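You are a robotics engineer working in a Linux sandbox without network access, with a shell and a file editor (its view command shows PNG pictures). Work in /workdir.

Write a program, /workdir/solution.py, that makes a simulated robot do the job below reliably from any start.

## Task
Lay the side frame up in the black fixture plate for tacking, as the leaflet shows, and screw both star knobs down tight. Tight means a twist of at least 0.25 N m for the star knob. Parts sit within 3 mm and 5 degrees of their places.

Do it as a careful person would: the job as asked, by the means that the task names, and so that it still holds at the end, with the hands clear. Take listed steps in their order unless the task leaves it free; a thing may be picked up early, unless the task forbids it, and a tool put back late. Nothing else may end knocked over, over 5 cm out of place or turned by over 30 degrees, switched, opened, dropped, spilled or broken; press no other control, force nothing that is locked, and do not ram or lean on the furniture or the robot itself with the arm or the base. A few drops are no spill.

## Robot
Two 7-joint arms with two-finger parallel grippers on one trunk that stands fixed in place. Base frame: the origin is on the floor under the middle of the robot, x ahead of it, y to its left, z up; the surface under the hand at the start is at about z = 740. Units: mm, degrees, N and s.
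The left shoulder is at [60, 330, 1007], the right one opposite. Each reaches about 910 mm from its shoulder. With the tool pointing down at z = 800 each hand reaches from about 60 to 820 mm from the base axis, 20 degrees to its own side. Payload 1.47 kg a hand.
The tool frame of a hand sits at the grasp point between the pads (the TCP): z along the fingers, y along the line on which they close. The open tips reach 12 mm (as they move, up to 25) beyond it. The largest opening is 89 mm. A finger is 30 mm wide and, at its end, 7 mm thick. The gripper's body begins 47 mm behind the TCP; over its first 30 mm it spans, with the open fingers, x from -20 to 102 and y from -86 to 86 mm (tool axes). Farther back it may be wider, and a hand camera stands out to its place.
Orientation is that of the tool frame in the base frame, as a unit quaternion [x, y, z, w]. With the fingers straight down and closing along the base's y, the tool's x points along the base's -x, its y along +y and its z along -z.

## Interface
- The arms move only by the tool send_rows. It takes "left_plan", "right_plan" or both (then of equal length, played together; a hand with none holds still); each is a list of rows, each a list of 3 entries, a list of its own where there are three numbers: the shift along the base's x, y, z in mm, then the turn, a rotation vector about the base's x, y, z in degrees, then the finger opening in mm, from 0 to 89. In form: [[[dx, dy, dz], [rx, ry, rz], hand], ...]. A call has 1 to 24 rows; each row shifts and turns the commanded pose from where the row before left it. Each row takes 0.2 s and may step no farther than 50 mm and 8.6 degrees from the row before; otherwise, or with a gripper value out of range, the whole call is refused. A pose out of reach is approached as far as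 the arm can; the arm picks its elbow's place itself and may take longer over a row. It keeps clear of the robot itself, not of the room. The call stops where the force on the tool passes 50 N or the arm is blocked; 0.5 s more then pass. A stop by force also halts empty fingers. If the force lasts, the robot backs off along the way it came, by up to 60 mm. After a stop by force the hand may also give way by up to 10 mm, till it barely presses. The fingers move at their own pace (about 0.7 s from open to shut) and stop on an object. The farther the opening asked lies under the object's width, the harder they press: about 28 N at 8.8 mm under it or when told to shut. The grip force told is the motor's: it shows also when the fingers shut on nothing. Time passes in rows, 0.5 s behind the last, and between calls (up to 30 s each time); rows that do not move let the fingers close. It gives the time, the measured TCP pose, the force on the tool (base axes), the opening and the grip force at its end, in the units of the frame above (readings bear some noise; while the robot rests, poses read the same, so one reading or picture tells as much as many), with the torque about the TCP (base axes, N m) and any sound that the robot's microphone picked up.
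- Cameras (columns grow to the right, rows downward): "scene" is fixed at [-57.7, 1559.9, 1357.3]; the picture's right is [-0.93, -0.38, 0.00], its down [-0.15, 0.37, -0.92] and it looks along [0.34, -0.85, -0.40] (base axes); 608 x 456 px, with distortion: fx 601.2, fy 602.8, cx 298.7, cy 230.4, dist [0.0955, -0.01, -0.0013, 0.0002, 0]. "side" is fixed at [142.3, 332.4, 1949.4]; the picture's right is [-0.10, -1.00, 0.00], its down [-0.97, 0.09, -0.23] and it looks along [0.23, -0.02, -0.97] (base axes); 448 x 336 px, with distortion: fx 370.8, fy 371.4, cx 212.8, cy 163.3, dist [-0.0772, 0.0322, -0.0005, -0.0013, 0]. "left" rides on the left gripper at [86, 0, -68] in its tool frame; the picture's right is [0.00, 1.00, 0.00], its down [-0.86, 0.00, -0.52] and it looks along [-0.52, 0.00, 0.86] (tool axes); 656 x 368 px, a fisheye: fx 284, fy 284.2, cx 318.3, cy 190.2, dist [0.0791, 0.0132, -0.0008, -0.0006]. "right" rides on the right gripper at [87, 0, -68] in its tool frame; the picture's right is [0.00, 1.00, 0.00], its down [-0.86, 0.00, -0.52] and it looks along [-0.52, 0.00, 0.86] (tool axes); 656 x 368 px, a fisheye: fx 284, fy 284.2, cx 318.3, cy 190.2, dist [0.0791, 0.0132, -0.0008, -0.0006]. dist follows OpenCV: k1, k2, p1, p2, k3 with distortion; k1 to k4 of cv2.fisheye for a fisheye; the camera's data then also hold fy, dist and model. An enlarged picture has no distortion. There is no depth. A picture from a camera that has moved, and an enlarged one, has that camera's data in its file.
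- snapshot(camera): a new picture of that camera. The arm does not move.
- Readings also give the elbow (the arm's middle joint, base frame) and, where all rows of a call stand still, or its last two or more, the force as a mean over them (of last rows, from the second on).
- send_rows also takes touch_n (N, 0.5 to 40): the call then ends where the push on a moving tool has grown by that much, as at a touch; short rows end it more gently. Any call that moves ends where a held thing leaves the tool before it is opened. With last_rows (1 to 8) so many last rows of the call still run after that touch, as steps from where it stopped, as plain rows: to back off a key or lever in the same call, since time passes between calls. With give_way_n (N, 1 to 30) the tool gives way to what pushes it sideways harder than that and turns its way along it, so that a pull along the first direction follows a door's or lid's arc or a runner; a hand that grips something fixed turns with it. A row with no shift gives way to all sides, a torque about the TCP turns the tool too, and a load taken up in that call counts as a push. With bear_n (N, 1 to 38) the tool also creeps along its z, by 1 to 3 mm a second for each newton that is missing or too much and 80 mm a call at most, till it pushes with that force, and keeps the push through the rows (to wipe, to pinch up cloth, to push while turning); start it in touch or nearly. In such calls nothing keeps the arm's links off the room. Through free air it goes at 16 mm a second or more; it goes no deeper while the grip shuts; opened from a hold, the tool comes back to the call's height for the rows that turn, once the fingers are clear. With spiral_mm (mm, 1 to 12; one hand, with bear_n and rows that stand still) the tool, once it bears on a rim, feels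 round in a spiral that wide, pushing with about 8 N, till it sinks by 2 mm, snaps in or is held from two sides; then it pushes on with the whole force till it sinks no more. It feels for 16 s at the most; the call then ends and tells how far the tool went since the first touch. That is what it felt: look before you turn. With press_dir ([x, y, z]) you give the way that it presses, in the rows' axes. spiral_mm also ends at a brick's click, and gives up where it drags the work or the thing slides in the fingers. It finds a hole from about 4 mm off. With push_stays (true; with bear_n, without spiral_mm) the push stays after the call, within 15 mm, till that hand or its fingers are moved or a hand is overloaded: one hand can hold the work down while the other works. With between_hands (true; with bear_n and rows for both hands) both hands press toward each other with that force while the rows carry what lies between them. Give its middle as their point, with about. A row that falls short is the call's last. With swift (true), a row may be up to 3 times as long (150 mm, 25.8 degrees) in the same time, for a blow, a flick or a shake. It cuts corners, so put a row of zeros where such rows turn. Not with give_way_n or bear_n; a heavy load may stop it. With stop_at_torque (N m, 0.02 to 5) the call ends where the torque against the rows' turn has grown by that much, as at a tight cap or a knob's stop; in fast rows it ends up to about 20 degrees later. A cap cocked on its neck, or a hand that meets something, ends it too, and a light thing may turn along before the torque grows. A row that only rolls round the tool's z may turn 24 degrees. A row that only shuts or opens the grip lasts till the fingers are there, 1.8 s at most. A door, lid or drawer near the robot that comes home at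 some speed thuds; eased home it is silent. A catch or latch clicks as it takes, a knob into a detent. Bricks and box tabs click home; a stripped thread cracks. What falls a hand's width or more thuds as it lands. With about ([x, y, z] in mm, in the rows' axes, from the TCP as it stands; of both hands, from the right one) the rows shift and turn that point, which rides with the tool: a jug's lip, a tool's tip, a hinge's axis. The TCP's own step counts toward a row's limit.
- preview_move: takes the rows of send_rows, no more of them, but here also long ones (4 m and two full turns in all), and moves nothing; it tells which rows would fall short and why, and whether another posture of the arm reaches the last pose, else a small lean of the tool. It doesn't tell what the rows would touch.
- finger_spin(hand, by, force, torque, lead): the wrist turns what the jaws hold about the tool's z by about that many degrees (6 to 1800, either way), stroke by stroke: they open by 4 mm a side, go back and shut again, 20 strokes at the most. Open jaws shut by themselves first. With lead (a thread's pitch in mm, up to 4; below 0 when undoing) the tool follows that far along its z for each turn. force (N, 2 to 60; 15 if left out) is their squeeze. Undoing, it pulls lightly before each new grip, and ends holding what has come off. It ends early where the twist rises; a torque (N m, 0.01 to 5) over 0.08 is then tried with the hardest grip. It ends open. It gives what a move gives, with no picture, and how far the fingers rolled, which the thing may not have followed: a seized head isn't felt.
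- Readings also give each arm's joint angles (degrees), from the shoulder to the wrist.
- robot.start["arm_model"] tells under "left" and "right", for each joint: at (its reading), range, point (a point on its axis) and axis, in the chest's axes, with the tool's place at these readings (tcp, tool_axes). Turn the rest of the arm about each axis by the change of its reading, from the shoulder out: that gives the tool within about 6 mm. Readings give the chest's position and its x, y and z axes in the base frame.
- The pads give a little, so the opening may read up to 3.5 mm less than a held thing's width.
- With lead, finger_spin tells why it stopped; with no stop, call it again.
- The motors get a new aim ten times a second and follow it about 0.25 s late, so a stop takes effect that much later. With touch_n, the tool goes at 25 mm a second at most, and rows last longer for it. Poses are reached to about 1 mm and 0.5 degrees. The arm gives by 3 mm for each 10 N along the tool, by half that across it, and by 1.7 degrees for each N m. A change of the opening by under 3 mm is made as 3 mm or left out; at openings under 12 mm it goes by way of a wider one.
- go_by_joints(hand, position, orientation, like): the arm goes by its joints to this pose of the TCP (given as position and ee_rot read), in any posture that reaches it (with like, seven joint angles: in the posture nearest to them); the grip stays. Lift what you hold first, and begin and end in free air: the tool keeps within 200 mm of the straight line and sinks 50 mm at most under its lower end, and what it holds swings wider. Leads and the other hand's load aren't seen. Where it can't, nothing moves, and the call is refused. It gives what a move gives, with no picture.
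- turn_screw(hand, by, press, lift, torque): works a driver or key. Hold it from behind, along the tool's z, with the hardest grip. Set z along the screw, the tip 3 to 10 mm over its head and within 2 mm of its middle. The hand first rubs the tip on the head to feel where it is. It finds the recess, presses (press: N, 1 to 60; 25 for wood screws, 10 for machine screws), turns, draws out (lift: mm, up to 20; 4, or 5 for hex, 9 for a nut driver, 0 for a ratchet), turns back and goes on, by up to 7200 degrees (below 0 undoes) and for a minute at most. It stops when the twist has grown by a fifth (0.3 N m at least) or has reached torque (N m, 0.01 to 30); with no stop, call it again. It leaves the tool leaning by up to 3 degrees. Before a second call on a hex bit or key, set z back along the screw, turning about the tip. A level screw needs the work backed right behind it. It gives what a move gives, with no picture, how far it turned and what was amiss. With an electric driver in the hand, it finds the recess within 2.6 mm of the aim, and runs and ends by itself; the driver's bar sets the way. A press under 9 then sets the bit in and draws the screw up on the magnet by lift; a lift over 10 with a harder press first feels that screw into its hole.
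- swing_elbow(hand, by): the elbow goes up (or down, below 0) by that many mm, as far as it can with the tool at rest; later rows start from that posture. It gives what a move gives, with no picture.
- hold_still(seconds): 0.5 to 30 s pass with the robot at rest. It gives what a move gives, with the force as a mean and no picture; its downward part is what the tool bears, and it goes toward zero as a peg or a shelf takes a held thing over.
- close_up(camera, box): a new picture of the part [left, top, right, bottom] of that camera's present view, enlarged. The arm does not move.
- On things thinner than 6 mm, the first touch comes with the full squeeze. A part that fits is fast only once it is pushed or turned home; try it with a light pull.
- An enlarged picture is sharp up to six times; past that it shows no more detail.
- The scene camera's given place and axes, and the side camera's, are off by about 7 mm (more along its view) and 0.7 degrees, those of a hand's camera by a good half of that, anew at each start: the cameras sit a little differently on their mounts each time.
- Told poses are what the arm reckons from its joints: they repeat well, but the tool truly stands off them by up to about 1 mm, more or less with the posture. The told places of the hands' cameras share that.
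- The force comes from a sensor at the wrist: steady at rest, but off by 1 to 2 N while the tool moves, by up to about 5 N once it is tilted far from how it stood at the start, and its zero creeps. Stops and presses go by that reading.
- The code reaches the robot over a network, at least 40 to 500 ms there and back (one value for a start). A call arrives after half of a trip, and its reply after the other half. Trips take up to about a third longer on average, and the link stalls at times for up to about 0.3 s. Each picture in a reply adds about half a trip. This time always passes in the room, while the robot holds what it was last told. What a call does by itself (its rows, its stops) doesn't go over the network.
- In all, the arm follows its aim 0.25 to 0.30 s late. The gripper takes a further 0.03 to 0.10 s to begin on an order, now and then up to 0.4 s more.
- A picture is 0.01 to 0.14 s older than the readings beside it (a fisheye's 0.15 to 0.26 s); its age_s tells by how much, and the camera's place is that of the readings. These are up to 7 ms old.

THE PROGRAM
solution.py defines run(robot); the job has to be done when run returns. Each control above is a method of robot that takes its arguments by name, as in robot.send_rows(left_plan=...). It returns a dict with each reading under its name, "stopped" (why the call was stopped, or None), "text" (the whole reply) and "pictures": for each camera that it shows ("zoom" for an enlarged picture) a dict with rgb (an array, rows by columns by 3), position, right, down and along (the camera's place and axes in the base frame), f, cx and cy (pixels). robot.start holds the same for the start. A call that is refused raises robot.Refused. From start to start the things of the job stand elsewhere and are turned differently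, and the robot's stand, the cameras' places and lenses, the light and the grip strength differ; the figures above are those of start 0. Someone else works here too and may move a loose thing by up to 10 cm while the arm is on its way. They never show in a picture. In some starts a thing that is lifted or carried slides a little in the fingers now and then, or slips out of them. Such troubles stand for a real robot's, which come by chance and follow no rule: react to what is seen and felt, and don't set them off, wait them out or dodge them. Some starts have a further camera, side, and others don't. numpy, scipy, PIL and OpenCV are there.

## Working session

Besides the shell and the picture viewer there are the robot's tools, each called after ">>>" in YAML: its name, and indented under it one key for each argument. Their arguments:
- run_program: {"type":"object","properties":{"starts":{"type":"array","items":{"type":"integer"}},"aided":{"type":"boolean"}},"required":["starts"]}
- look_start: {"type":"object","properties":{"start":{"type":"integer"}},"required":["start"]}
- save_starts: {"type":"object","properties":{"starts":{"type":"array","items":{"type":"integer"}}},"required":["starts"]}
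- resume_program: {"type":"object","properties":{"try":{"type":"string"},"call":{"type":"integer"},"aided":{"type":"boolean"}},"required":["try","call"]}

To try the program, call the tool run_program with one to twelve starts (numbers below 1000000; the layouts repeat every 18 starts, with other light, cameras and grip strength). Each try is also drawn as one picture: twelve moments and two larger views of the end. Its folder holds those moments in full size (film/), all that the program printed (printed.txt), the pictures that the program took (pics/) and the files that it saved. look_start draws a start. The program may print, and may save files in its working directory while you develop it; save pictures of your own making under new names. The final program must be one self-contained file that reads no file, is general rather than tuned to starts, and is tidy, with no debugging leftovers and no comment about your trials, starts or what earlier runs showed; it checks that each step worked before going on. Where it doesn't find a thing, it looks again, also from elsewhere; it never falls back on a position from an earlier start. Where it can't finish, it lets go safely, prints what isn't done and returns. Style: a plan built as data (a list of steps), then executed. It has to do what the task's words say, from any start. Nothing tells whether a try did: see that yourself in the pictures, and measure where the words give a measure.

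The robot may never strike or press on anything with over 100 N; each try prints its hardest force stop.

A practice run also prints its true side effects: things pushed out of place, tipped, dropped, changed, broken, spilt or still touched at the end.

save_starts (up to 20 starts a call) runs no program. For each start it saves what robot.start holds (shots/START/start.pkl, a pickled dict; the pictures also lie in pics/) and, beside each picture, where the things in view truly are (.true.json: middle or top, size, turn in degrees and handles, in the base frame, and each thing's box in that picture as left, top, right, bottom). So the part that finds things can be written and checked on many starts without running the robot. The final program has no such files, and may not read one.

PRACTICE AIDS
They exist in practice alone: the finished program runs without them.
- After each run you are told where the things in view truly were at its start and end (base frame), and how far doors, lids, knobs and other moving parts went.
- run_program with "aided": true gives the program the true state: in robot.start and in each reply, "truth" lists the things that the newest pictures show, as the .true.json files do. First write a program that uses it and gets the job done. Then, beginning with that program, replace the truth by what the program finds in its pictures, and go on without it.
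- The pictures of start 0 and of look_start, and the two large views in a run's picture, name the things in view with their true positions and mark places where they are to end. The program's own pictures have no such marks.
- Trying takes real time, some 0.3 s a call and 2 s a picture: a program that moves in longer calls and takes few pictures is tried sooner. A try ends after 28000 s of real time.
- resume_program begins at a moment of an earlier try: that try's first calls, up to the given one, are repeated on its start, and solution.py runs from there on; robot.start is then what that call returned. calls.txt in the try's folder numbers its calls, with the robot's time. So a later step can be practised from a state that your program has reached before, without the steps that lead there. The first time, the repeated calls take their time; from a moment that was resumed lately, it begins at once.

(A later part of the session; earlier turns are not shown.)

```bash
cd /workdir; sed -n 1760,1999p solution.py
```

```text
        self.to_do = PLAN + LOOK_OVER
        self.placed = {}     # for each step the thing in its place, and the hand that put it there
        self.home = set()    # the steps whose part was felt to be down, or tight
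        self.undone = set()  # the steps that have been taken back

    def pick(self, move):
        hand, thing, relief = self.use(move.hand), move.thing, self.bench.relief()
        hand.snags.append(thing.pose @ move.reach)
        rise = hand.hover(backed_off(thing.pose @ move.reach), move.opening, relief)
        if not thing.tipped:
            self.refit(hand.look(), thing, 4, 0.5)
        goal = thing.pose @ move.reach
        hand.move(raised(backed_off(goal), rise))
        hand.set_fingers(move.opening)
        hand.feel([backed_off(goal), goal], 8)
        if hand.pose[2, 3] > goal[2, 3] + 3:
            if thing.tipped:
                self.bench.forget(thing)
            raise Lost(f"the fingers met something on their way to the {thing.shape.name}", goal)
        hand.settle(goal)
        self.bench.forget(thing)
        tare = hand.moment
        hand.grasp(move.part, goal, move.grip)
        if move.part is RAILS and move.step:
            hand.weigh(tare)

    def drag(self, move):
        """Slides the thing under the fingertips; where it has ended is then looked up anew."""
        hand, start = self.use(move.hand), move.thing.pose @ move.reach
        hand.snags.append(start)
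        hand.hover(start, move.opening, self.bench.relief())
        hand.set_fingers(move.opening)
        hand.feel([raised(start, -15)], 3)
        self.bench.lose(move.thing)
        goal = move.seat @ inverse(move.thing.pose) @ hand.pose
        hand.send(hand.line(hand.pose, goal, 6), bear_n=6, press_dir=[0, 0, -1])
        hand.rise(self.bench.relief(adding=[move.thing, replace(move.thing, pose=move.seat)]))

    def put(self, hand, seat):
        """Brings the held part over its seat and feels it home."""
        part, height = hand.part, hand.part.entry
        hand.travel(hand.holding_at(raised(seat, height + part.slack + 22)), self.bench.relief())
        for shift in PROBES if part is PINS else 4 * PROBES[:1]:
            over = hand.holding_at(raised(seat @ frame(*shift), height + 10))
            hand.feel([over], 6)
            hand.settle(over)
            if hand.lower(seat) or part is KNOBS:
                return
            height = hand.height_over(seat)
            if part is TUBES:  # one end has caught on a rail
                seat = seat @ frame(-1.5 * np.sign(hand.bearing_side() @ seat[:3, 0]))
            elif part is not PINS:
                hand.feel_round()
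                if hand.lower(seat):
                    return
            hand.move(raised(hand.pose, 12), 10)
        hand.wary += min(part.shape.radius, 60)  # it may have swung in the fingers
        raise Trouble(f"the {part.shape.name} did not go home")

    def lay(self, hand, seat, release):
        """Sets the held part down on the bench."""
        shape = hand.part.shape
        hand.travel(hand.holding_at(raised(seat, hand.part.slack + 35)), self.bench.relief())
        hand.feel([hand.holding_at(raised(seat, -10))], 5, 3)
        if lean(seat) < 1:
            self.bench.loose.append(Thing(shape, seat, set_aside=True))
        else:
            self.bench.leads.append(seat[:3, 3])
        hand.release(release)
        hand.done()
        hand.feel(way_out(hand.pose), 10)
        hand.rise(self.bench.relief(adding=[Thing(shape, seat)]))

    def seat_of(self, step, hand):
        """Where the step's part is to end, as this hand reckons it."""
        return self.plates[hand] @ raised(step.place, -step.travel)

    def book(self, step, hand):
        """Lists the step's part as being in its place."""
        self.bench.fixed.append(Thing(step.part.shape, self.seat_of(step, hand)))
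        self.placed[step] = self.bench.fixed[-1], hand

    def let_go(self, move):
        """Leaves the held part in its place; a knob is first screwed down."""
        hand, step = move.hand, move.step
        self.book(step, hand)
        if step.travel:
            hand.screw_down((self.seat_of(step, hand) @ move.grip)[2, 3], step.travel)
        self.home.add(step)
        hand.release(move.release)
        hand.done()
        hand.rise(self.bench.relief())

    def deliver(self, move):
        """Takes the thing and brings it to its seat."""
        hand = move.hand
        self.pick(move)
        hand.rise(self.bench.relief())
        if not move.step:
            self.lay(hand, move.seat, move.release)
            return
        try:
            self.put(hand, move.seat)
        except Trouble:
            if apart(hand.pose, move.seat @ move.grip) < 12:  # this part or a lost one may have dropped into the place
                self.book(move.step, hand)
            raise
        self.let_go(move)

    def take_back(self, near):
        """The move that takes the nearest of the topmost parts off again; what is clamped or bears the rest stays."""
        knobs = [step.place for step in self.placed if step.part is KNOBS]
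        steps = [step for step in PLAN if step in self.placed and all(apart(step.place, knob) > 1 for knob in knobs)]
        steps = [step for step in steps if step.part is steps[-1].part and step.part not in (PINS, RAILS)]
        for step in sorted(steps, key=lambda step: apart(self.placed[step][0].pose, near)):
            thing, _ = self.placed[step]
            thing.tipped = True
            move = step not in self.undone and self.aside_move(thing)
            if move and move.part:
                del self.placed[step]
                self.undone.add(step)
                self.home.discard(step)
                self.to_do.insert(0, step)
                self.bench.forget(thing)
                self.bench.loose.append(thing)
                return move
            thing.tipped = False
        return None

    def rescue(self, step):
        """A move towards getting back what has fallen; the frame is taken apart as far as that needs."""
        move = self.choose(step, self.strays())
        if cost_of(move) > 2 * DRAG or len(self.working.snags) > 4:
            for stray in self.strays():
                middle = apply(inverse(self.plates[self.left]) @ stray.pose, stray.shape.middle)
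                if np.all(abs(middle) < INSIDE) and (undoing := self.take_back(stray.pose)):
                    self.bench.lose(stray)
                    return undoing
        return move

    def fetch(self, step):
        """Makes one move towards having the step's part in its place."""
        if self.bench.leads or not self.loose(step.part):
            self.search()
        move = self.rescue(step) or self.next_move(step)
        if move and not move.thing.tipped:
            self.inspect(move)
            move = self.choose(step, [move.thing]) if move.step else self.aside_move(move.thing)
        if not move:
            for thing in self.strays():
                self.bench.lose(thing)
            raise Trouble(f"no {step.part.shape.name} can be taken")
        if move.part:
            self.deliver(move)
        else:
            self.drag(move)

    def check(self, step):
        """Tells whether the part sits in its place; if it lies askew or was not felt home, it is set right."""
        thing, hand = self.placed[step]
        if step.travel and step in self.home:  # the twist has told already
            return True
        shape, seat, move = thing.shape, self.seat_of(step, hand), None
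        seen = self.sight(self.use(hand), shape, seat)
        if seen is not None:
            turned = abs(heading(inverse(seat) @ seen)) if shape.period > 60 else 0
            if step in self.home and apart(seen, seat) < 2.6 and turned < 3.5:
                return True
            thing.pose = raised(seen, step.travel / 2)
            moves = picks(hand, thing, self.bench.relief(without=[thing]), centred=bool(step.travel))
            move = len(hand.snags) < 5 and next(moves, None)
        self.home.discard(step)
        if not move:
            self.bench.forget(self.placed.pop(step)[0])
            raise Lost(f"the {shape.name} is not in its place", seat)
        self.pick(move)
        if not step.travel:
            seats = alike(shape, seat if shape.period else seen)
            seat = min(seats, key=lambda pose: distance(pose, hand.pose @ hand.held))
            hand.feel([hand.holding_at(seat)], 10, 1)
            hand.lower(seat)
        self.let_go(replace(move, step=step, release=move.opening))
        return False

    def set_down(self, hand):
        """Lays what the hand holds on a free place of the bench."""
        part, grip, relief = hand.part, inverse(hand.held), self.bench.relief()
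        _, _, rest = min(part.grips, key=lambda known: distance(known[1], grip))
        hand.rise(relief)
        hand.straighten(relief, Hand.FAR_OFF)
        for place in self.free_seats(hand, Thing(part.shape, hand.pose @ hand.held)):
            crowding, release = finger_room(part, raised(place @ rest @ grip, 6), relief)
            if crowding < DETOUR and can_work_at(hand, place @ rest @ grip, relief):
                self.lay(hand, place @ rest, release)
                return
        raise Trouble(f"there is no place to set the {part.shape.name} down")

    def free_hand(self):
        hand = self.working
        if hand.part:
            self.set_down(hand)
        elif hand.opening < hand.gap - 3:
            hand.release(min(hand.gap + 11, Hand.WIDE))
        hand.rise(self.bench.relief())

    def attempt(self, step):
        try:
            self.free_hand()
            if step not in self.placed:
                self.fetch(step)
            if step in self.placed and self.check(step):
                self.to_do.remove(step)
        except Trouble as trouble:
            print(f"{step}: {trouble}")
            if isinstance(trouble, Lost):
                self.bench.leads.append(trouble.where)

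    def carry_out(self):
        tries = Counter()
        while self.to_do:
            step = self.to_do[0]
            tries[step] += 1
            if tries[step] > 20:
                raise Trouble(f"too many tries at the {step}")
            self.attempt(step)

    def stand_clear(self):
        for action in (self.free_hand, self.working.let_down, lambda: self.working.park(self.bench.relief())):
            with suppress(Trouble):
                action()


def run(robot):
    job = Job(robot)
    try:
        job.survey()
        job.carry_out()
    except Trouble as trouble:
        print(f"Stopped: {trouble}. Not done:", ", ".join(map(str, dict.fromkeys(job.to_do))))
    job.stand_clear()
```

>>> run_program:
  starts: [246,247,248,249,250,251]

```text
start 246: the program ran to its end; ended at 1161 s after 613 calls; force stops 0; side effects: none; picture: runs/053_start246/film.png
truly, at the start (base frame, mm): locating pin middle [703.0, 257.0, 782.0], turned -69.0 degrees; corner gusset middle [360.0, 464.0, 751.0], turned 162.0 degrees; locating pin middle [704.0, 53.0, 782.0], turned -3.0 degrees; corner gusset middle [481.0, 454.0, 751.0], turned 120.0 degrees; locating pin middle [761.0, -242.0, 782.0], turned 15.0 degrees; corner gusset middle [607.0, 446.0, 751.0], turned -64.0 degrees; locating pin middle [826.0, -21.0, 782.0], turned -82.0 degrees; corner gusset middle [381.0, 194.0, 751.0], turned 142.0 degrees; short cross tube middle [412.0, -47.0, 760.0], turned -2.0 degrees; short cross tube middle [388.0, -124.0, 760.0], turned -15.0 degrees; short cross tube middle [402.0, -280.0, 760.0], turned 66.0 degrees; drilled rail middle [470.0, 555.0, 760.0], turned 0.0 degrees; clamp bar middle [515.0, -117.0, 747.0], turned -83.0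 degrees; thrust collar middle [428.0, 64.0, 746.0], turned 13.0 degrees; drilled rail middle [517.0, 668.0, 760.0], turned 7.0 degrees; clamp bar middle [572.0, -346.0, 747.0], turned -32.0 degrees
truly, at the end (base frame, mm): locating pin middle [635.0, 340.0, 789.0], turned -69.0 degrees; corner gusset middle [495.0, 80.0, 824.0], turned -180.0 degrees; locating pin middle [635.0, 60.0, 789.0], turned -3.0 degrees; corner gusset middle [496.0, 320.0, 824.0], turned 90.0 degrees; locating pin middle [475.0, 60.0, 789.0], turned 45.0 degrees; corner gusset middle [616.0, 321.0, 824.0], turned 1.0 degrees; locating pin middle [475.0, 340.0, 789.0], turned -37.0 degrees; corner gusset middle [616.0, 80.0, 824.0], turned -90.0 degrees; short cross tube middle [554.0, 200.0, 793.0], turned 0.0 degrees; short cross tube middle [555.0, 340.0, 793.0], turned 0.0 degrees; short cross tube middle [556.0, 60.0, 793.0], turned -180.0 degrees; drilled rail middle [636.0, 200.0, 793.0], turned -90.0 degrees; clamp bar middle [555.0, 262.0, 820.0], turned 0.0 degrees; thrust collar middle [555.0, 138.0, 833.0], turned 29.0 degrees; drilled rail middle [474.0, 201.0, 793.0], turned -90.0 degrees; clamp bar middle [555.0, 137.0, 820.0], turned 0.0 degrees

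start 247: the program ran to its end; ended at 1263 s after 587 calls; force stops 0; side effects: none; picture: runs/053_start247/film.png
truly, at the start (base frame, mm): locating pin middle [523.0, 80.0, 782.0], turned -74.0 degrees; corner gusset middle [333.0, 574.0, 751.0], turned -10.0 degrees; locating pin middle [694.0, -58.0, 782.0], turned 56.0 degrees; corner gusset middle [498.0, 526.0, 751.0], turned 7.0 degrees; locating pin middle [522.0, -67.0, 782.0], turned 57.0 degrees; corner gusset middle [740.0, 497.0, 751.0], turned -72.0 degrees; locating pin middle [793.0, -76.0, 782.0], turned -111.0 degrees; corner gusset middle [365.0, 221.0, 751.0], turned -47.0 degrees; short cross tube middle [404.0, 38.0, 760.0], turned 11.0 degrees; short cross tube middle [392.0, -44.0, 760.0], turned -3.0 degrees; short cross tube middle [393.0, -123.0, 760.0], turned 8.0 degrees; drilled rail middle [529.0, 670.0, 760.0], turned -2.0 degrees; clamp bar middle [455.0, -209.0, 747.0], turned -4.0 degrees; thrust collar middle [365.0, 426.0, 746.0], turned -86.0 degrees; drilled rail middle [471.0, 760.0, 760.0], turned -7.0 degrees; clamp bar middle [581.0, -30.0, 747.0], turned -90.0 degrees
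truly, at the end (base frame, mm): locating pin middle [635.0, 440.0, 789.0], turned -29.0 degrees; corner gusset middle [496.0, 419.0, 824.0], turned 90.0 degrees; locating pin middle [475.0, 440.0, 789.0], turned 105.0 degrees; corner gusset middle [496.0, 179.0, 824.0], turned 180.0 degrees; locating pin middle [635.0, 160.0, 789.0], turned 87.0 degrees; corner gusset middle [616.0, 181.0, 824.0], turned -90.0 degrees; locating pin middle [475.0, 160.0, 789.0], turned -75.0 degrees; corner gusset middle [615.0, 419.0, 824.0], turned 0.0 degrees; short cross tube middle [555.0, 300.0, 793.0], turned 0.0 degrees; short cross tube middle [556.0, 440.0, 793.0], turned 0.0 degrees; short cross tube middle [555.0, 160.0, 793.0], turned 0.0 degrees; drilled rail middle [636.0, 300.0, 793.0], turned -90.0 degrees; clamp bar middle [556.0, 362.0, 820.0], turned 0.0 degrees; thrust collar middle [555.0, 362.0, 833.0], turned -101.0 degrees; drilled rail middle [475.0, 300.0, 793.0], turned -90.0 degrees; clamp bar middle [555.0, 238.0, 820.0], turned 0.0 degrees
rail (-80, 0): the rail is no longer where it was

start 248: the program ran to its end; ended at 1238 s after 650 calls; force stops 0; side effects: none; picture: runs/053_start248/film.png
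truly, at the start (base frame, mm): locating pin middle [683.0, 130.0, 782.0], turned -82.0 degrees; corner gusset middle [384.0, 347.0, 751.0], turned -93.0 degrees; locating pin middle [533.0, -349.0, 782.0], turned -30.0 degrees; corner gusset middle [509.0, 351.0, 751.0], turned 124.0 degrees; locating pin middle [684.0, -215.0, 782.0], turned -120.0 degrees; corner gusset middle [644.0, 359.0, 751.0], turned 106.0 degrees; locating pin middle [786.0, -266.0, 782.0], turned -53.0 degrees; corner gusset middle [356.0, 93.0, 751.0], turned -24.0 degrees; short cross tube middle [392.0, -136.0, 760.0], turned 9.0 degrees; short cross tube middle [395.0, -439.0, 760.0], turned -6.0 degrees; short cross tube middle [436.0, -331.0, 760.0], turned -69.0 degrees; drilled rail middle [491.0, 466.0, 760.0], turned -3.0 degrees; clamp bar middle [514.0, -217.0, 747.0], turned -86.0 degrees; thrust collar middle [369.0, 270.0, 746.0], turned 68.0 degrees; drilled rail middle [681.0, 574.0, 760.0], turned 13.0 degrees; clamp bar middle [579.0, -225.0, 747.0], turned -87.0 degrees
truly, at the end (base frame, mm): locating pin middle [635.0, 240.0, 789.0], turned -66.0 degrees; corner gusset middle [616.0, -19.0, 824.0], turned -90.0 degrees; locating pin middle [635.0, -39.0, 789.0], turned 1.0 degrees; corner gusset middle [496.0, -20.0, 824.0], turned -180.0 degrees; locating pin middle [475.0, 241.0, 789.0], turned -75.0 degrees; corner gusset middle [496.0, 220.0, 824.0], turned 90.0 degrees; locating pin middle [475.0, -40.0, 789.0], turned -22.0 degrees; corner gusset middle [616.0, 220.0, 824.0], turned 0.0 degrees; short cross tube middle [555.0, 240.0, 793.0], turned 0.0 degrees; short cross tube middle [555.0, -40.0, 793.0], turned 0.0 degrees; short cross tube middle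 [556.0, 100.0, 793.0], turned 0.0 degrees; drilled rail middle [636.0, 101.0, 793.0], turned -90.0 degrees; clamp bar middle [556.0, 163.0, 820.0], turned 0.0 degrees; thrust collar middle [556.0, 38.0, 833.0], turned 38.0 degrees; drilled rail middle [475.0, 100.0, 793.0], turned -90.0 degrees; clamp bar middle [556.0, 38.0, 820.0], turned 0.0 degrees
rail (80, 0): the fingers met something on their way to the rail
rail (80, 0): something near the rail has been moved
gusset (-80, -140): the gusset slipped out of the fingers

start 249: the program ran to its end; ended at 1270 s after 594 calls; force stops 0; side effects: none; picture: runs/053_start249/film.png
truly, at the start (base frame, mm): locating pin middle [737.0, 22.0, 782.0], turned 85.0 degrees; corner gusset middle [437.0, 550.0, 751.0], turned -81.0 degrees; locating pin middle [746.0, 143.0, 782.0], turned 16.0 degrees; corner gusset middle [574.0, 493.0, 751.0], turned -87.0 degrees; locating pin middle [465.0, -237.0, 782.0], turned 46.0 degrees; corner gusset middle [716.0, 472.0, 751.0], turned 12.0 degrees; locating pin middle [798.0, -55.0, 782.0], turned 174.0 degrees; corner gusset middle [442.0, 253.0, 751.0], turned 120.0 degrees; short cross tube middle [596.0, -272.0, 760.0], turned 29.0 degrees; short cross tube middle [438.0, -93.0, 760.0], turned 3.0 degrees; short cross tube middle [476.0, -160.0, 760.0], turned 5.0 degrees; drilled rail middle [662.0, 617.0, 760.0], turned 3.0 degrees; clamp bar middle [574.0, -46.0, 747.0], turned -95.0 degrees; thrust collar middle [461.0, 136.0, 746.0], turned -139.0 degrees; drilled rail middle [583.0, 737.0, 760.0], turned 167.0 degrees; clamp bar middle [633.0, -62.0, 747.0], turned -89.0 degrees
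truly, at the end (base frame, mm): locating pin middle [525.0, 390.0, 789.0], turned 114.0 degrees; corner gusset middle [666.0, 371.0, 824.0], turned 0.0 degrees; locating pin middle [685.0, 110.0, 789.0], turned 16.0 degrees; corner gusset middle [666.0, 131.0, 824.0], turned -90.0 degrees; locating pin middle [685.0, 391.0, 789.0], turned 105.0 degrees; corner gusset middle [545.0, 371.0, 824.0], turned 90.0 degrees; locating pin middle [525.0, 110.0, 789.0], turned 159.0 degrees; corner gusset middle [545.0, 131.0, 824.0], turned -180.0 degrees; short cross tube middle [606.0, 111.0, 793.0], turned 0.0 degrees; short cross tube middle [606.0, 390.0, 793.0], turned 0.0 degrees; short cross tube middle [605.0, 250.0, 793.0], turned 0.0 degrees; drilled rail middle [686.0, 250.0, 793.0], turned -90.0 degrees; clamp bar middle [605.0, 313.0, 820.0], turned 0.0 degrees; thrust collar middle [605.0, 189.0, 833.0], turned -123.0 degrees; drilled rail middle [525.0, 250.0, 793.0], turned 90.0 degrees; clamp bar middle [606.0, 189.0, 820.0], turned 0.0 degrees

start 250: the program ran to its end; ended at 1238 s after 604 calls; force stops 0; side effects: none; picture: runs/053_start250/film.png
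truly, at the start (base frame, mm): locating pin middle [254.0, 35.0, 782.0], turned 160.0 degrees; corner gusset middle [293.0, 385.0, 751.0], turned -175.0 degrees; locating pin middle [580.0, -207.0, 782.0], turned 85.0 degrees; corner gusset middle [419.0, 407.0, 751.0], turned 162.0 degrees; locating pin middle [605.0, -159.0, 782.0], turned 149.0 degrees; corner gusset middle [606.0, 417.0, 751.0], turned -164.0 degrees; locating pin middle [380.0, -52.0, 782.0], turned -46.0 degrees; corner gusset middle [291.0, 165.0, 751.0], turned 100.0 degrees; short cross tube middle [271.0, -104.0, 760.0], turned 6.0 degrees; short cross tube middle [277.0, -353.0, 760.0], turned 163.0 degrees; short cross tube middle [522.0, -373.0, 760.0], turned 167.0 degrees; drilled rail middle [405.0, 510.0, 760.0], turned 0.0 degrees; clamp bar middle [418.0, -180.0, 747.0], turned -90.0 degrees; thrust collar middle [280.0, -22.0, 746.0], turned 58.0 degrees; drilled rail middle [403.0, 659.0, 760.0], turned 170.0 degrees; clamp bar middle [475.0, -157.0, 747.0], turned -90.0 degrees
truly, at the end (base frame, mm): locating pin middle [535.0, 10.0, 789.0], turned -167.0 degrees; corner gusset middle [395.0, 30.0, 824.0], turned -180.0 degrees; locating pin middle [375.0, 290.0, 789.0], turned 106.0 degrees; corner gusset middle [516.0, 30.0, 824.0], turned -90.0 degrees; locating pin middle [375.0, 10.0, 789.0], turned 150.0 degrees; corner gusset middle [396.0, 270.0, 824.0], turned 90.0 degrees; locating pin middle [535.0, 290.0, 789.0], turned -5.0 degrees; corner gusset middle [515.0, 271.0, 824.0], turned 0.0 degrees; short cross tube middle [456.0, 290.0, 793.0], turned 0.0 degrees; short cross tube middle [456.0, 149.0, 793.0], turned -180.0 degrees; short cross tube middle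 [456.0, 9.0, 793.0], turned 180.0 degrees; drilled rail middle [535.0, 151.0, 793.0], turned -90.0 degrees; clamp bar middle [456.0, 212.0, 820.0], turned 0.0 degrees; thrust collar middle [455.0, 212.0, 833.0], turned 103.0 degrees; drilled rail middle [375.0, 151.0, 793.0], turned 90.0 degrees; clamp bar middle [456.0, 88.0, 820.0], turned 0.0 degrees

start 251: the program ran to its end; ended at 914 s after 358 calls; force stops 0; side effects: none; picture: runs/053_start251/film.png
truly, at the start (base frame, mm): locating pin middle [305.0, -48.0, 782.0], turned 11.0 degrees; corner gusset middle [273.0, 361.0, 751.0], turned -100.0 degrees; locating pin middle [602.0, 35.0, 782.0], turned -22.0 degrees; corner gusset middle [416.0, 367.0, 751.0], turned -80.0 degrees; locating pin middle [551.0, -372.0, 782.0], turned 59.0 degrees; corner gusset middle [533.0, 361.0, 751.0], turned -161.0 degrees; locating pin middle [576.0, -321.0, 782.0], turned 75.0 degrees; corner gusset middle [300.0, 87.0, 751.0], turned 91.0 degrees; short cross tube middle [413.0, -396.0, 760.0], turned -35.0 degrees; short cross tube middle [601.0, -120.0, 760.0], turned 87.0 degrees; short cross tube middle [286.0, -383.0, 760.0], turned -127.0 degrees; drilled rail middle [373.0, 450.0, 760.0], turned 0.0 degrees; clamp bar middle [303.0, -227.0, 747.0], turned 156.0 degrees; thrust collar middle [282.0, 181.0, 746.0], turned 88.0 degrees; drilled rail middle [449.0, 551.0, 760.0], turned 13.0 degrees; clamp bar middle [452.0, -189.0, 747.0], turned -96.0 degrees
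truly, at the end (base frame, mm): locating pin middle [535.0, -40.0, 789.0], turned 27.0 degrees; corner gusset middle [273.0, 361.0, 751.0], turned -100.0 degrees; locating pin middle [535.0, 240.0, 789.0], turned -4.0 degrees; corner gusset middle [416.0, 367.0, 751.0], turned -80.0 degrees; locating pin middle [264.0, -70.0, 749.0], turned 125.0 degrees; corner gusset middle [533.0, 361.0, 751.0], turned -161.0 degrees; locating pin middle [374.0, 240.0, 789.0], turned 135.0 degrees; corner gusset middle [300.0, 87.0, 751.0], turned 91.0 degrees; short cross tube middle [413.0, -396.0, 760.0], turned -35.0 degrees; short cross tube middle [601.0, -120.0, 760.0], turned 87.0 degrees; short cross tube middle [286.0, -383.0, 760.0], turned -127.0 degrees; drilled rail middle [373.0, 450.0, 760.0], turned 0.0 degrees; clamp bar middle [303.0, -227.0, 747.0], turned 156.0 degrees; thrust collar middle [282.0, 181.0, 746.0], turned 88.0 degrees; drilled rail middle [449.0, 551.0, 760.0], turned 13.0 degrees; clamp bar middle [452.0, -189.0, 747.0], turned -96.0 degrees
pin (-80, -140): the pin is not in its place
pin (-80, -140): the left hand does not reach
pin (-80, -140): the left hand does not reach
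pin (-80, -140): the left hand does not reach
pin (-80, -140): the left hand does not reach
pin (-80, -140): the left hand does not reach
pin (-80, -140): the left hand does not reach
pin (-80, -140): the left hand does not reach
pin (-80, -140): the left hand does not reach
pin (-80, -140): the left hand does not reach
pin (-80, -140): the left hand does not reach
pin (-80, -140): the left hand does not reach
pin (-80, -140): a move of the left hand was refused: row 1 steps farther than a row can; nothing moved
pin (-80, -140): the left hand does not reach
pin (-80, -140): the left hand does not reach
pin (-80, -140): the left hand does not reach
Stopped: too many tries at the pin (-80, -140). Not done: pin (-80, -140), rail (80, 0), rail (-80, 0), cross tube (0, 140), cross tube (0, 0), cross tube (0, -140), gusset (80, 140), gusset (80, -140), gusset (-80, 140), gusset (-80, -140), clamp bar (0, 62), clamp bar (0, -62), collar (0, 62), collar (0, -62), star knob (0, 62), star knob (0, -62)
```

```bash
cd /workdir; wc -l runs/053_start251/calls.txt; sed -n 135,260p runs/053_start251/calls.txt | cut -c1-230; ls runs/053_start251/pics | grep png | tr '\n' ' '
```

```text
357 runs/053_start251/calls.txt
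135 324.2 s send_rows
136 325.2 s send_rows
137 326.1 s send_rows
138 329.6 s send_rows
139 330.7 s send_rows
140 333.7 s send_rows
141 336.8 s send_rows
142 338.2 s send_rows
143 339.1 s send_rows
144 340.1 s send_rows
145 341.0 s send_rows
146 341.9 s send_rows
147 345.4 s send_rows
148 346.5 s send_rows
149 349.7 s send_rows
150 352.8 s send_rows
151 354.2 s send_rows
152 355.5 s send_rows
153 356.5 s send_rows
154 357.4 s send_rows
155 358.3 s send_rows
156 361.5 s send_rows
157 363.9 s send_rows
158 365.1 s send_rows
159 366.9 s send_rows
160 369.4 s send_rows
161 370.8 s go_by_joints
162 371.9 s send_rows
163 373.5 s send_rows
164 373.7 s close_up
165 377.3 s send_rows
166 377.6 s close_up
167 381.2 s send_rows
168 381.4 s close_up
169 385.8 s send_rows
170 386.0 s close_up
171 390.2 s send_rows
172 391.5 s go_by_joints
173 392.6 s send_rows
174 392.9 s close_up
175 397.1 s send_rows
176 399.0 s go_by_joints
177 400.1 s send_rows
178 400.3 s close_up
179 403.1 s send_rows
180 403.3 s close_up
181 407.7 s send_rows
182 409.3 s go_by_joints
183 410.4 s send_rows
184 410.6 s close_up
185 413.0 s send_rows
186 413.3 s close_up
187 417.7 s send_rows
188 417.9 s close_up
189 443.2 s send_rows
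190 449.3 s send_rows
191 450.4 s send_rows
192 451.8 s send_rows
193 455.5 s send_rows
194 456.9 s send_rows
195 458.3 s send_rows
196 464.1 s send_rows
197 467.4 s send_rows
198 471.1 s send_rows
199 472.2 s send_rows
200 473.9 s send_rows
201 479.7 s send_rows
202 481.2 s send_rows
203 483.1 s go_by_joints
204 484.2 s send_rows
205 485.6 s send_rows
206 485.8 s close_up
207 490.1 s send_rows
208 490.3 s close_up
209 494.6 s send_rows
210 496.2 s go_by_joints
211 497.4 s send_rows
212 497.6 s close_up
213 500.4 s send_rows
214 501.8 s go_by_joints
215 502.9 s send_rows
216 503.1 s close_up
217 507.9 s send_rows
218 508.2 s close_up
219 510.6 s send_rows
220 510.8 s close_up
221 515.3 s send_rows
222 515.5 s close_up
223 538.5 s send_rows
224 539.7 s send_rows
225 540.8 s send_rows
226 547.3 s send_rows
227 550.5 s send_rows
228 551.4 s send_rows
229 558.3 s send_rows
230 559.2 s send_rows
231 560.2 s send_rows
232 571.1 s send_rows
233 572.0 s send_rows
234 573.0 s send_rows
235 583.9 s send_rows
236 585.0 s send_rows
237 586.2 s send_rows
238 594.8 s send_rows
239 596.4 s send_rows
240 597.9 s send_rows
241 600.9 s go_by_joints
242 602.8 s send_rows
243 604.0 s send_rows
244 605.3 s send_rows
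245 609.1 s send_rows
246 610.2 s send_rows
247 611.6 s send_rows
248 613.3 s send_rows
249 617.2 s send_rows
250 618.4 s send_rows
251 620.0 s send_rows
252 622.4 s send_rows
253 623.7 s send_rows
254 623.9 s close_up
255 628.3 s send_rows
256 629.7 s go_by_joints
257 630.8 s send_rows
258 631.1 s close_up
259 635.3 s send_rows
260 637.1 s go_by_joints
000_left.png 000_right.png 000_scene.png 000_side.png 007_zoom.png 010_zoom.png 015_zoom.png 020_zoom.png 022_zoom.png 027_zoom.png 030_zoom.png 032_zoom.png 035_zoom.png 041_zoom.png 044_zoom.png 046_zoom.png 049_zoom.png 052_zoom.png 054_zoom.png 059_zoom.png 066_zoom.png 068_zoom.png 089_zoom.png 094_zoom.png 096_zoom.png 112_zoom.png 116_zoom.png 118_zoom.png 135_zoom.png 140_zoom.png 142_zoom.png 194_zoom.png 196_zoom.png 198_zoom.png 200_zoom.png 205_zoom.png 209_zoom.png 211_zoom.png 215_zoom.png 218_zoom.png 220_zoom.png 240_zoom.png 242_zoom.png 247_zoom.png 251_zoom.png 253_zoom.png 255_zoom.png 257_zoom.png 292_zoom.png 296_zoom.png 301_zoom.png 305_zoom.png 307_zoom.png 311_zoom.png 313_zoom.png 353_zoom.png 355_zoom.png 359_zoom.png 363_zoom.png 368_zoom.png 372_zoom.png 374_zoom.png 
```

View /workdir/runs/053_start251/film.png

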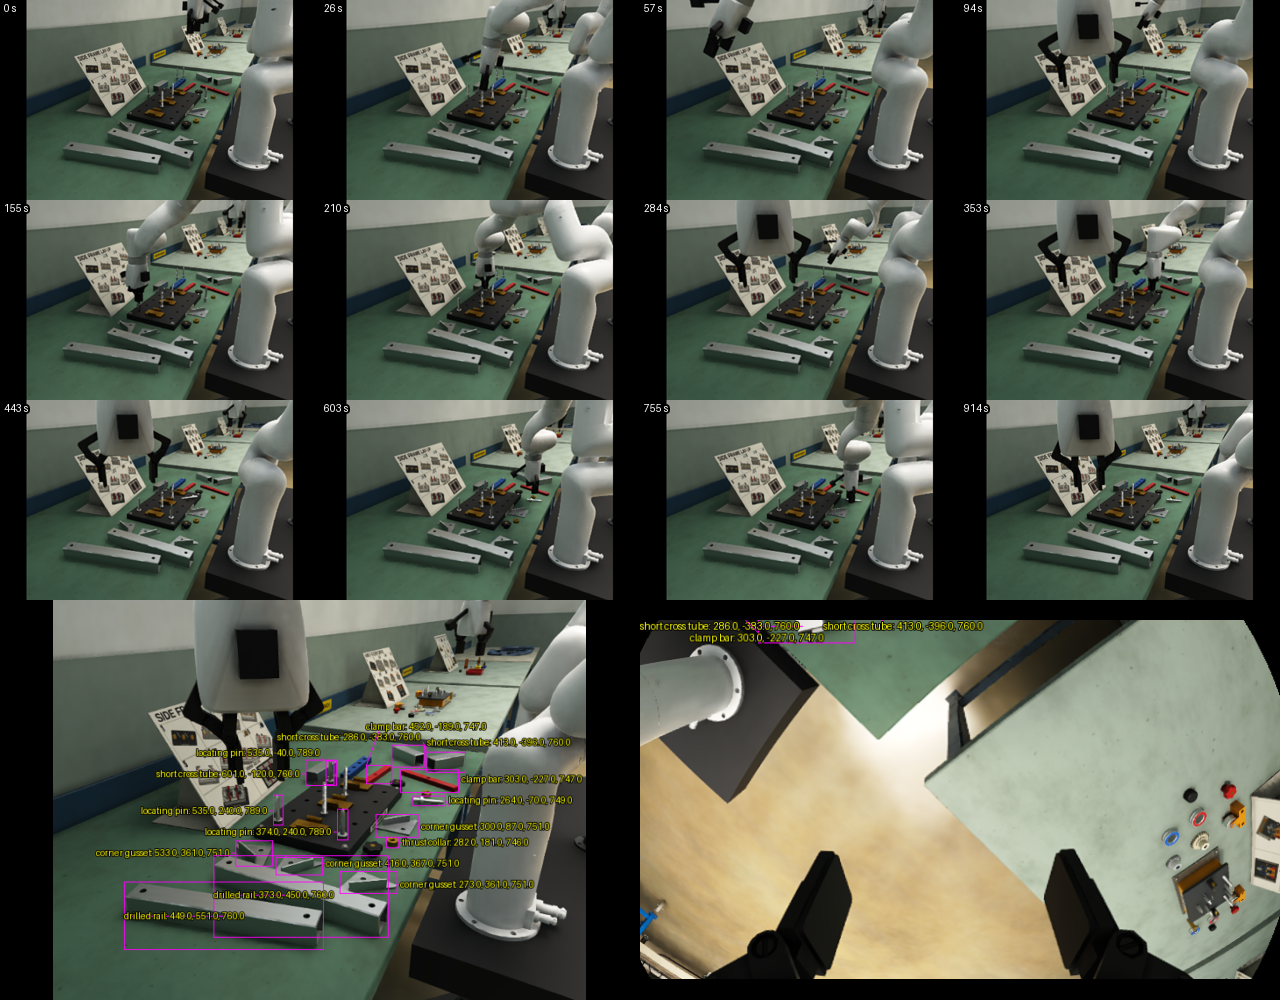

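```bash
cd /workdir; cat src/d_kin.py src/e_hand.py
```

```text
# ---------------------------------------------------------------- arms

class Chain:
    """An arm's kinematics, solved with the elbow straight up."""
    WRIST = np.array([0, 0, -247.0])
    NEAREST, FARTHEST = 212.0, 722.0

    def __init__(self, start, side):
        model = start["arm_model"][side]
        chest = frame(*start["chest position"])
        self.at = np.array(model["at"])
        self.points = apply(chest, model["point"])
        self.axes = np.array(model["axis"]) / np.linalg.norm(model["axis"], axis=1)[:, None]
        self.limits = np.array(model["range"]) + [[10, -10], [5, -5], [10, -10], [33, -9],
                                                  [60, -60], [105, -50], [17, -17]]
        self.tool = frame(*apply(chest, model["tcp"]))
        self.tool[:3, :3] = Rotation.from_matrix(np.transpose(model["tool_axes"])).as_matrix()
        self.shoulder = self.points[0]
        self.sense = 1 if side == "left" else -1

    def forward(self, joints):
        """The tool's pose and the Jacobian (mm and radians)."""
        turns = Rotation.from_rotvec(self.axes * (joints - self.at)[:, None], degrees=True).as_matrix()
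        rot, shift, axes, points = np.eye(3), np.zeros(3), [], []
        for turn, axis, point in zip(turns, self.axes, self.points):
            axes.append(rot @ axis)
            points.append(rot @ point + shift)
            rot = rot @ turn
            shift = points[-1] - rot @ point
        pose = frame(*(rot @ self.tool[:3, 3] + shift))
        pose[:3, :3] = rot @ self.tool[:3, :3]
        return pose, np.c_[np.cross(axes, pose[:3, 3] - points), axes].T

    def polar(self, point):
        """Bearing and level distance from the shoulder."""
        x, y = point[:2] - self.shoulder[:2]
        return np.degrees(np.arctan2(y, x)), np.hypot(x, y)

    def around(self, bearing, radius):
        return self.shoulder[:2] + radius * frame(yaw=bearing)[:2, 0]

    def roll_for(self, pose):
        """About the last joint's angle at this pose."""
        return wrap(self.sense * (heading(pose) - self.polar(apply(pose, self.WRIST))[0]) - 180)

    def headroom(self, pose):
        """How far the tool can rise from this pose; below 0 if the pose is out of reach."""
        wrist = apply(pose, self.WRIST)
        radius = self.polar(wrist)[1]
        if not self.NEAREST <= radius <= self.FARTHEST:
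            return -1
        height, span = wrist[2] - self.shoulder[2], np.sqrt(self.FARTHEST ** 2 - radius ** 2)
        return span - height if height > -span else -1

    def solve(self, pose):
        """Joint angles that reach the pose well within their ranges, or None."""
        if self.headroom(pose) < 0:
            return None
        joints = np.array([-self.sense * self.polar(apply(pose, self.WRIST))[0], 0, 0, 110, 0, 60, self.roll_for(pose)])
        free = [0, 1, 3, 4, 5, 6]
        scale = np.array([1, 1, 1, 300, 300, 300.0])
        for _ in range(25):
            now, jacobian = self.forward(joints)
            error = np.r_[pose[:3, 3] - now[:3, 3], np.radians(turn_of(pose @ inverse(now)))] * scale
            if np.linalg.norm(error) < 0.5:
                allowed = (joints >= self.limits[:, 0]) & (joints <= self.limits[:, 1])
                return joints if allowed.all() else None
            jacobian = jacobian[:, free] * scale[:, None]
            step = np.degrees(np.linalg.solve(jacobian.T @ jacobian + 50 * np.eye(6), jacobian.T @ error))
            joints[free] += step * min(1, 25 / max(np.abs(step).max(), 1e-9))
        return None

    def arc(self, start, goal, roll, pull, step):
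        """Poses that take the wrist round the shoulder, turning the way the last joint allows."""
        ends = np.array([self.polar(apply(pose, self.WRIST)) for pose in (start, goal)])
        swing, stretch = ends[1] - ends[0]
        expected = swing + self.sense * (self.roll_for(goal) - roll)
        yaw = expected + wrap(heading(goal) - heading(start) - expected)
        tip = turn_of(inverse(frame(yaw=yaw) @ start) @ goal)
        length = np.linalg.norm([np.radians(swing) * ends[:, 1].max(), abs(stretch) + np.pi * abs(pull),
                                 goal[2, 3] - start[2, 3], 4 * np.linalg.norm(tip), 5.9 * yaw])
        poses = []
        for t in np.linspace(0, 1, int(length / step) + 2):
            pose = frame(yaw=yaw * t) @ start @ nudge(np.r_[0, 0, 0, tip * t])
            wrist = self.around(*ends[0] + [swing * t, stretch * t - pull * np.sin(np.pi * t)])
            pose[:2, 3] += wrist - apply(pose, self.WRIST)[:2]
            pose[2, 3] = start[2, 3] + (goal[2, 3] - start[2, 3]) * t
            poses.append(pose)
        return poses


# ---------------------------------------------------------------- hands

def cloud(solids):
    """Points on the bounding boxes of the solids."""
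    points = []
    for solid in solids:
        low, high = solid.min(axis=0), solid.max(axis=0)
        counts = np.clip(np.ceil((high - low) / 5), 1, 10).astype(int)
        shares = np.indices(counts + 1).reshape(3, -1).T / counts
        points.append(low + (high - low) * shares[(shares % 1 == 0).any(axis=1)])
    return np.vstack(points)


@lru_cache(maxsize=None)
def hand_cloud(*openings):
    return np.unique(np.vstack([cloud(gripper(opening)) for opening in openings]), axis=0)


class Relief:
    """The heights of the things on the bench, widened by several margins."""
    chart = Chart([-100, -900], [1200, 1200])
    margins = np.array([0, 1.5, 3, 6, 9, 21])

    def __init__(self, things, outline):
        self.outline, heights = outline, np.full(self.chart.size, BENCH, np.float32)
        for solid in sorted((solid for thing in things for solid in thing.solids), key=lambda solid: solid[:, 2].max()):
            self.chart.paint(heights, solid, solid[:, 2].max())
        sizes = (2 * self.margins / self.chart.step + 1).astype(int)
        self.layers = np.dstack([cv2.dilate(heights, cv2.getStructuringElement(cv2.MORPH_ELLIPSE, (size, size)))
                                 for size in sizes])
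        self.cores = cv2.erode(heights, np.ones((5, 5), np.uint8))

    def cells(self, points):
        cells = np.clip(np.round(self.chart.cells(points)).astype(int), 0, np.subtract(self.chart.size, 1))
        return cells[..., 0], cells[..., 1]

    def height(self, points):
        """The height of what is surely under each point."""
        return self.cores[self.cells(points)]

    def depths(self, points):
        return (self.layers[self.cells(points)] - points[:, 2:]).max(axis=0)

    def room(self, points):
        """The widest margin that the points keep to all sides; below 0 if they touch something."""
        return max(self.margins[self.depths(points) < -0.8], default=-1)

    def lift(self, points):
        """How far the points have to rise to pass everything safely."""
        return self.depths(points)[-1] + 15


class Hand:
    """One arm with its gripper and camera."""
    WIDE = 89.0
    FAR_OFF = 60  # the drift of the third joint from which the arm may fall short

    def __init__(self, robot, side):
        self.robot, self.side = robot, side
        self.chain = Chain(robot.start, side)
        self.mount = np.zeros(6)
        self.opening = self.WIDE
        self.part = self.held = None
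        self.snags = []    # the poses at which it has tried to take a part in vain
        self.wary = 0.0    # how much higher it travels, after it has met something unknown
        self.note(robot.start)

    def note(self, reply):
        self.pose = frame(*reply[self.side + "_position"])
        self.pose[:3, :3] = Rotation.from_quat(reply[self.side + "_ee_rot"]).as_matrix()
        self.joints = np.array(reply[self.side + "_joint angles"])
        self.gap, self.force = reply[self.side + "_opening"], np.linalg.norm(reply[self.side + "_wrist_force"])
        self.moment, self.time = np.array(reply[self.side + "_moment"]), reply["t"]
        stopped = reply.get("stopped") or ""
        if self.part and ("left the tool" in stopped or self.gap < self.opening + 1.2):
            name, self.part = self.part.shape.name, None
            raise Lost(f"the {name} slipped out of the fingers", self.pose)
        return stopped

    # ---- moving

    def send(self, poses, **options):
        """One call with a row for each pose; tells why it stopped, if it did."""
        rows = [[(b[:3, 3] - a[:3, 3]).tolist(), turn_of(b @ inverse(a)).tolist(), float(self.opening)]
                for a, b in zip([self.pose] + poses, poses)]
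        try:
            return self.note(self.robot.send_rows(**{self.side + "_plan": rows}, **options))
        except self.robot.Refused as refusal:
            raise Trouble(f"a move of the {self.side} hand was refused: {refusal}") from refusal

    def follow(self, poses, **options):
        """Moves through the poses, taking them up again where a call fell short; tells why it stopped."""
        hitches = 0
        while poses:
            stopped = self.send(poses[:24], **options)
            if stopped:
                return stopped
            misses = [distance(self.pose, pose) for pose in poses[:24]]
            if misses[-1] < 5:
                poses = poses[24:]
            elif self.force > 7:
                return "it bears on something"
            elif hitches < 2:
                hitches, nearest = hitches + 1, int(np.argmin(misses))
                poses = self.line(self.pose, poses[nearest]) + poses[nearest + 1:]
            else:
                raise Trouble(f"the {self.side} hand does not reach")
        return ""

    @staticmethod
    def line(start, goal, step=49.0):
        """Evenly spaced poses from start to goal."""
        shift, turn = goal[:3, 3] - start[:3, 3], turn_of(goal @ inverse(start))
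        count = int(max(np.linalg.norm(shift) / step, np.linalg.norm(turn) / 8.3)) + 1
        return [between(start, goal, share) for share in np.linspace(0, 1, count + 1)[1:]]

    def drive(self, poses):
        """Follows the poses through free air and comes to rest at the last."""
        legs = zip([self.pose] + poses, poses + poses[-1:])
        stopped = self.follow([pose for start, goal in legs for pose in self.line(start, goal)])
        if stopped:
            self.wary += 15
            raise Trouble(f"the {self.side} hand did not get through: {stopped}")

    def move(self, goal, step=30.0):
        self.drive(self.line(self.pose, goal, step))

    def feel(self, goals, force, step=4.0):
        """Moves gently through the goals, till it touches something; tells whether it did."""
        legs = zip([self.pose] + goals, goals)
        return self.follow([pose for start, goal in legs for pose in self.line(start, goal, step)], touch_n=force)

    def settle(self, goal):
        """Creeps sideways till it is in line with the goal; by halves, since small steps overshoot."""
        for _ in range(3):
            if apart(self.pose, goal) < 0.45:
                break
            self.send([between(self.pose, raised(goal, self.pose[2, 3] - goal[2, 3]), 0.5)])

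    def twist(self, angle, shift, step, **options):
        """Turns about the upright through the TCP; tells whether it was stopped."""
        x, y, z = self.pose[:3, 3]
        shares = np.linspace(0, 1, int(np.ceil(abs(angle) / step)) + 1)[1:]
        return bool(self.follow([frame(x, y, z + t * shift, t * angle) @ frame(-x, -y, -z) @ self.pose
                                 for t in shares], **options))

    def body(self):
        """Points on the hand and on what it holds, as far out as that may slide, in the tool's frame."""
        points = hand_cloud(round(self.gap))
        if self.part:
            points = np.vstack([points, apply(raised(self.held, self.part.slack), cloud(self.part.shape.solids))])
        return points

    def rise(self, relief):
        """Goes straight up till it is clear of everything."""
        lift = min(relief.lift(apply(self.pose, self.body())) + self.wary, self.chain.headroom(self.pose))
        if lift > 0:
            self.move(raised(self.pose, lift), 15)

    def route(self, goal, relief, pull):
        """A way round the shoulder with its cost, or None.

        An empty hand stays high. A part is carried low, slowly and away from the bench's edges.
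        """
        poses, body = self.chain.arc(self.pose, goal, self.joints[6], pull, 30 if self.part else 46), self.body()
        needs = np.array([relief.lift(apply(pose, body)) for pose in poses])
        rooms = np.array([self.chain.headroom(pose) for pose in poses])
        heights = np.array([pose[2, 3] for pose in poses])
        if np.any((np.maximum(needs, 0) > rooms)[1:]) or needs.max() > 280:
            return None
        needs += self.wary
        if self.part:
            floors, count = heights + needs, np.arange(len(poses))
            floors[[0, -1]] = np.maximum(floors, heights)[[0, -1]]
            floors = np.max(floors - 25 * np.maximum(np.abs(count - count[:, None]) - 1, 0), axis=1)
            risk = 3 * np.mean([max(0, 80 - within(relief.outline, pose[:3, 3])) for pose in poses])
        else:
            floors, risk = np.maximum(heights, np.max((heights + needs)[needs > 0], initial=BENCH)), 0
        lifts = np.minimum(floors - heights, np.maximum(rooms, 0))
        return floors.mean() + risk + abs(pull) / 4, [raised(pose, lift) for pose, lift in zip(poses, lifts)]

    def travel(self, goal, relief):
        """Goes up as far as the way needs, round the shoulder, and down to the goal."""
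        routes = [self.route(goal, relief, pull) for pull in (0, 60, -60, 130, -130, 200)]
        if not any(routes):
            raise Trouble(f"the {self.side} hand has no free way")
        _, poses = min(filter(None, routes), key=lambda route: route[0])
        up = self.line(self.pose, poses[0], 30) + poses[:1] if poses[0][2, 3] > self.pose[2, 3] + 1 else []
        down = poses[-1:] + self.line(poses[-1], goal, 30) if poses[-1][2, 3] > goal[2, 3] + 1 else []
        self.drive(up + poses[1:] + down)

    def straighten(self, relief, drift=15):
        """Brings the elbow back up if it has drifted by this much; if it is far off, the hand rises to make room."""
        start = self.pose
        while abs(self.joints[2]) > drift and (joints := self.chain.solve(self.pose)) is not None:
            sweep = [self.chain.forward(self.joints + t * (joints - self.joints))[0] for t in (0.25, 0.5, 0.75)]
            if all(relief.lift(apply(pose, self.body())) < 0 for pose in sweep):
                orientation = Rotation.from_matrix(self.pose[:3, :3]).as_quat()
                with suppress(self.robot.Refused):
                    self.note(self.robot.go_by_joints(hand=self.side, position=self.pose[:3, 3].tolist(),
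                                                      orientation=orientation.tolist(), like=joints.tolist()))
                break
            if abs(self.joints[2]) < self.FAR_OFF or self.chain.headroom(self.pose) < 100:
                break
            self.move(raised(self.pose, 70))
        if self.pose is not start:
            self.move(start)

    def hover(self, tool, opening, relief):
        """Goes to where it can open the fingers above this pose; tells how high that is."""
        height = max(30, relief.lift(apply(tool, hand_cloud(self.WIDE, opening))))
        self.travel(raised(tool, height), relief)
        self.straighten(relief, self.FAR_OFF)
        return height

    def park(self, relief):
        side = self.chain.sense
        self.travel(pointing_down(300, 640 * side, 1070, 130 * side), relief)

    # ---- looking

    def viewpoints(self, point, away, yaw, tilt, relief):
        """Poses from which the camera looks at the point, those nearest to this yaw first."""
        bearing, radius = self.chain.polar(point)
        for shift, turn in product((0, 50, 100, 160), sorted(range(-180, 180, 20), key=abs)):
            aim = self.chain.around(bearing, radius + shift * np.sign(500 - radius))
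            pose = pointing_down(*aim, point[2], yaw + turn, tilt)
            pose = pose @ frame(pitch=-31) @ frame(z=-away) @ frame(pitch=31) @ inverse(EYE)
            if (self.chain.headroom(pose) > 60 and self.chain.solve(pose) is not None
                    and relief.lift(apply(pose, hand_cloud(self.WIDE))) < 0):
                yield pose

    def look_at(self, point, away, relief, yaw, tilt=31.0):
        for goal in islice(self.viewpoints(np.array(point), away, yaw, tilt, relief), 0, 9, 3):
            with suppress(Trouble):
                self.travel(goal, relief)
                self.straighten(relief)
                return self.look()
        raise Trouble(f"the {self.side} hand cannot look there")

    def look(self):
        if not self.part and self.opening != self.WIDE:
            self.set_fingers(self.WIDE)
        picture = self.robot.close_up(camera=self.side, box=[144, 0, 512, 368])["pictures"]["zoom"]
        return View(picture, self.pose, self.gap, self.mount)

    # ---- holding

    def set_fingers(self, opening):
        self.opening = opening
        self.send([self.pose])

    def shut_on(self, part):
        self.set_fingers(max(0, part.width - 12))
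        if not part.width - 4.5 < self.gap < part.width + 4.5:
            raise Lost(f"the fingers did not shut on the {part.shape.name}", self.pose)

    def grasp(self, part, goal, grip):
        """Shuts the fingers on the part; they centre it between them."""
        self.shut_on(part)
        x, _, z = apply(inverse(self.pose), goal[:3, 3])
        self.part, self.held = part, frame(x, 0, z) @ inverse(grip)

    def weigh(self, tare):
        """Lifts the held part a little, and puts it back if it hangs far to one side."""
        start, part = self.pose, self.part
        self.move(raised(start, 10), 10)
        if abs((self.moment - tare) @ start[:3, 1]) > 0.15:
            self.feel([start], 6)
            self.release(part.width + 11)
            raise Lost(f"the {part.shape.name} was not gripped at its middle", start)

    def release(self, opening):
        self.part = None
        self.set_fingers(opening)

    def let_down(self):
        """Lowers what it holds till that bears on something, and lets go."""
        if self.part and self.feel([raised(self.pose, BENCH - self.pose[2, 3])], 5):
            self.release(self.part.width + 11)

    def holding_at(self, pose):
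        """The tool's pose that brings the held part to this pose."""
        return pose @ inverse(self.held)

    def height_over(self, seat):
        return (self.pose @ self.held)[2, 3] - seat[2, 3]

    def is_caught(self):
        """Tells by a light push to the side whether the held part stands in a hole."""
        start = raised(self.pose, 3)
        self.move(start)
        touched = self.feel([start @ frame(y=11)], 4, 1)
        self.feel([start], 10, 1)
        return bool(touched)

    def lower(self, seat):
        """Lowers the held part till it bears; tells whether it has gone onto its pin or into its hole.

        A part with slack may have slid so far in the fingers that its height does not tell.
        """
        part = self.part
        self.feel([raised(self.pose, -self.height_over(seat) - 5)], part.push, 2)
        entered = self.height_over(seat) < 0.7 * part.entry or part.slack > 0 and self.is_caught()
        if entered and self.height_over(seat) > 2:
            self.feel([raised(self.pose, -self.height_over(seat) - 4)], 14, 2)
        return entered

    def feel_round(self):
        """Lets a part that bears on a rim find its hole or its pin."""
        self.send([self.pose] * 4, bear_n=10, spiral_mm=4, press_dir=[0, 0, -1])

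    def bearing_side(self):
        """Presses lightly, and tells in which level direction the held part bears."""
        free = self.moment
        self.send([raised(self.pose, -3)] * 3)
        return np.cross(UP, self.moment - free)

    def is_fast(self):
        """Tells by a light pull whether the held part is fast."""
        start = self.pose
        self.feel([raised(start, 10)], 4, 1.5)
        return self.pose[2, 3] < start[2, 3] + 1.5

    def is_tight(self, tare):
        """Turns the held knob on a little, since a stop draws it back, and reads the twist at rest."""
        self.twist(-12, 0, 3, stop_at_torque=1.5)
        return self.moment[2] - tare[2] > TIGHT

    def done(self):
        """Forgets the troubles that it had with the last part."""
        self.snags, self.wary = [], 0.0

    def screw_down(self, floor, travel):
        """Turns the held knob clockwise, stroke by stroke, till it is tight; the TCP ends about at the floor."""
        knob, tare, turned = self.part, self.moment, 0.0
        top = raised(self.pose, min(0, floor + travel - self.pose[2, 3]))
        for _ in range(25):
            start, room = self.pose, min(240, 160 + self.chain.sense * self.joints[6])
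            sweep = knob.shape.period * (room // knob.shape.period)
            height = top[2, 3] - THREAD_PITCH * (turned + sweep) / 360
            sink = np.clip(start[2, 3] - max(height, floor), 0, 2)
            stiff = self.twist(-sweep, -sink, 20 if height > floor + 2 else 10, stop_at_torque=TIGHT + 0.05)
            turned += (heading(start) - heading(self.pose) + 20) % 360 - 20
            if self.part and not self.is_fast():
                raise Trouble(f"the {knob.shape.name} has not caught its thread")
            if stiff and self.is_tight(tare):
                return
            self.release(knob.width + 14)
            room = 160 - self.chain.sense * self.joints[6]
            sink = max(0, self.pose[2, 3] - max(height, floor) - 1)
            self.twist(knob.shape.period * (room // knob.shape.period), -sink, 22)
            self.settle(frame(*top[:2, 3], self.pose[2, 3], heading(self.pose)) @ DOWN)
            self.shut_on(knob)
        raise Trouble(f"the {knob.shape.name} does not tighten")
```

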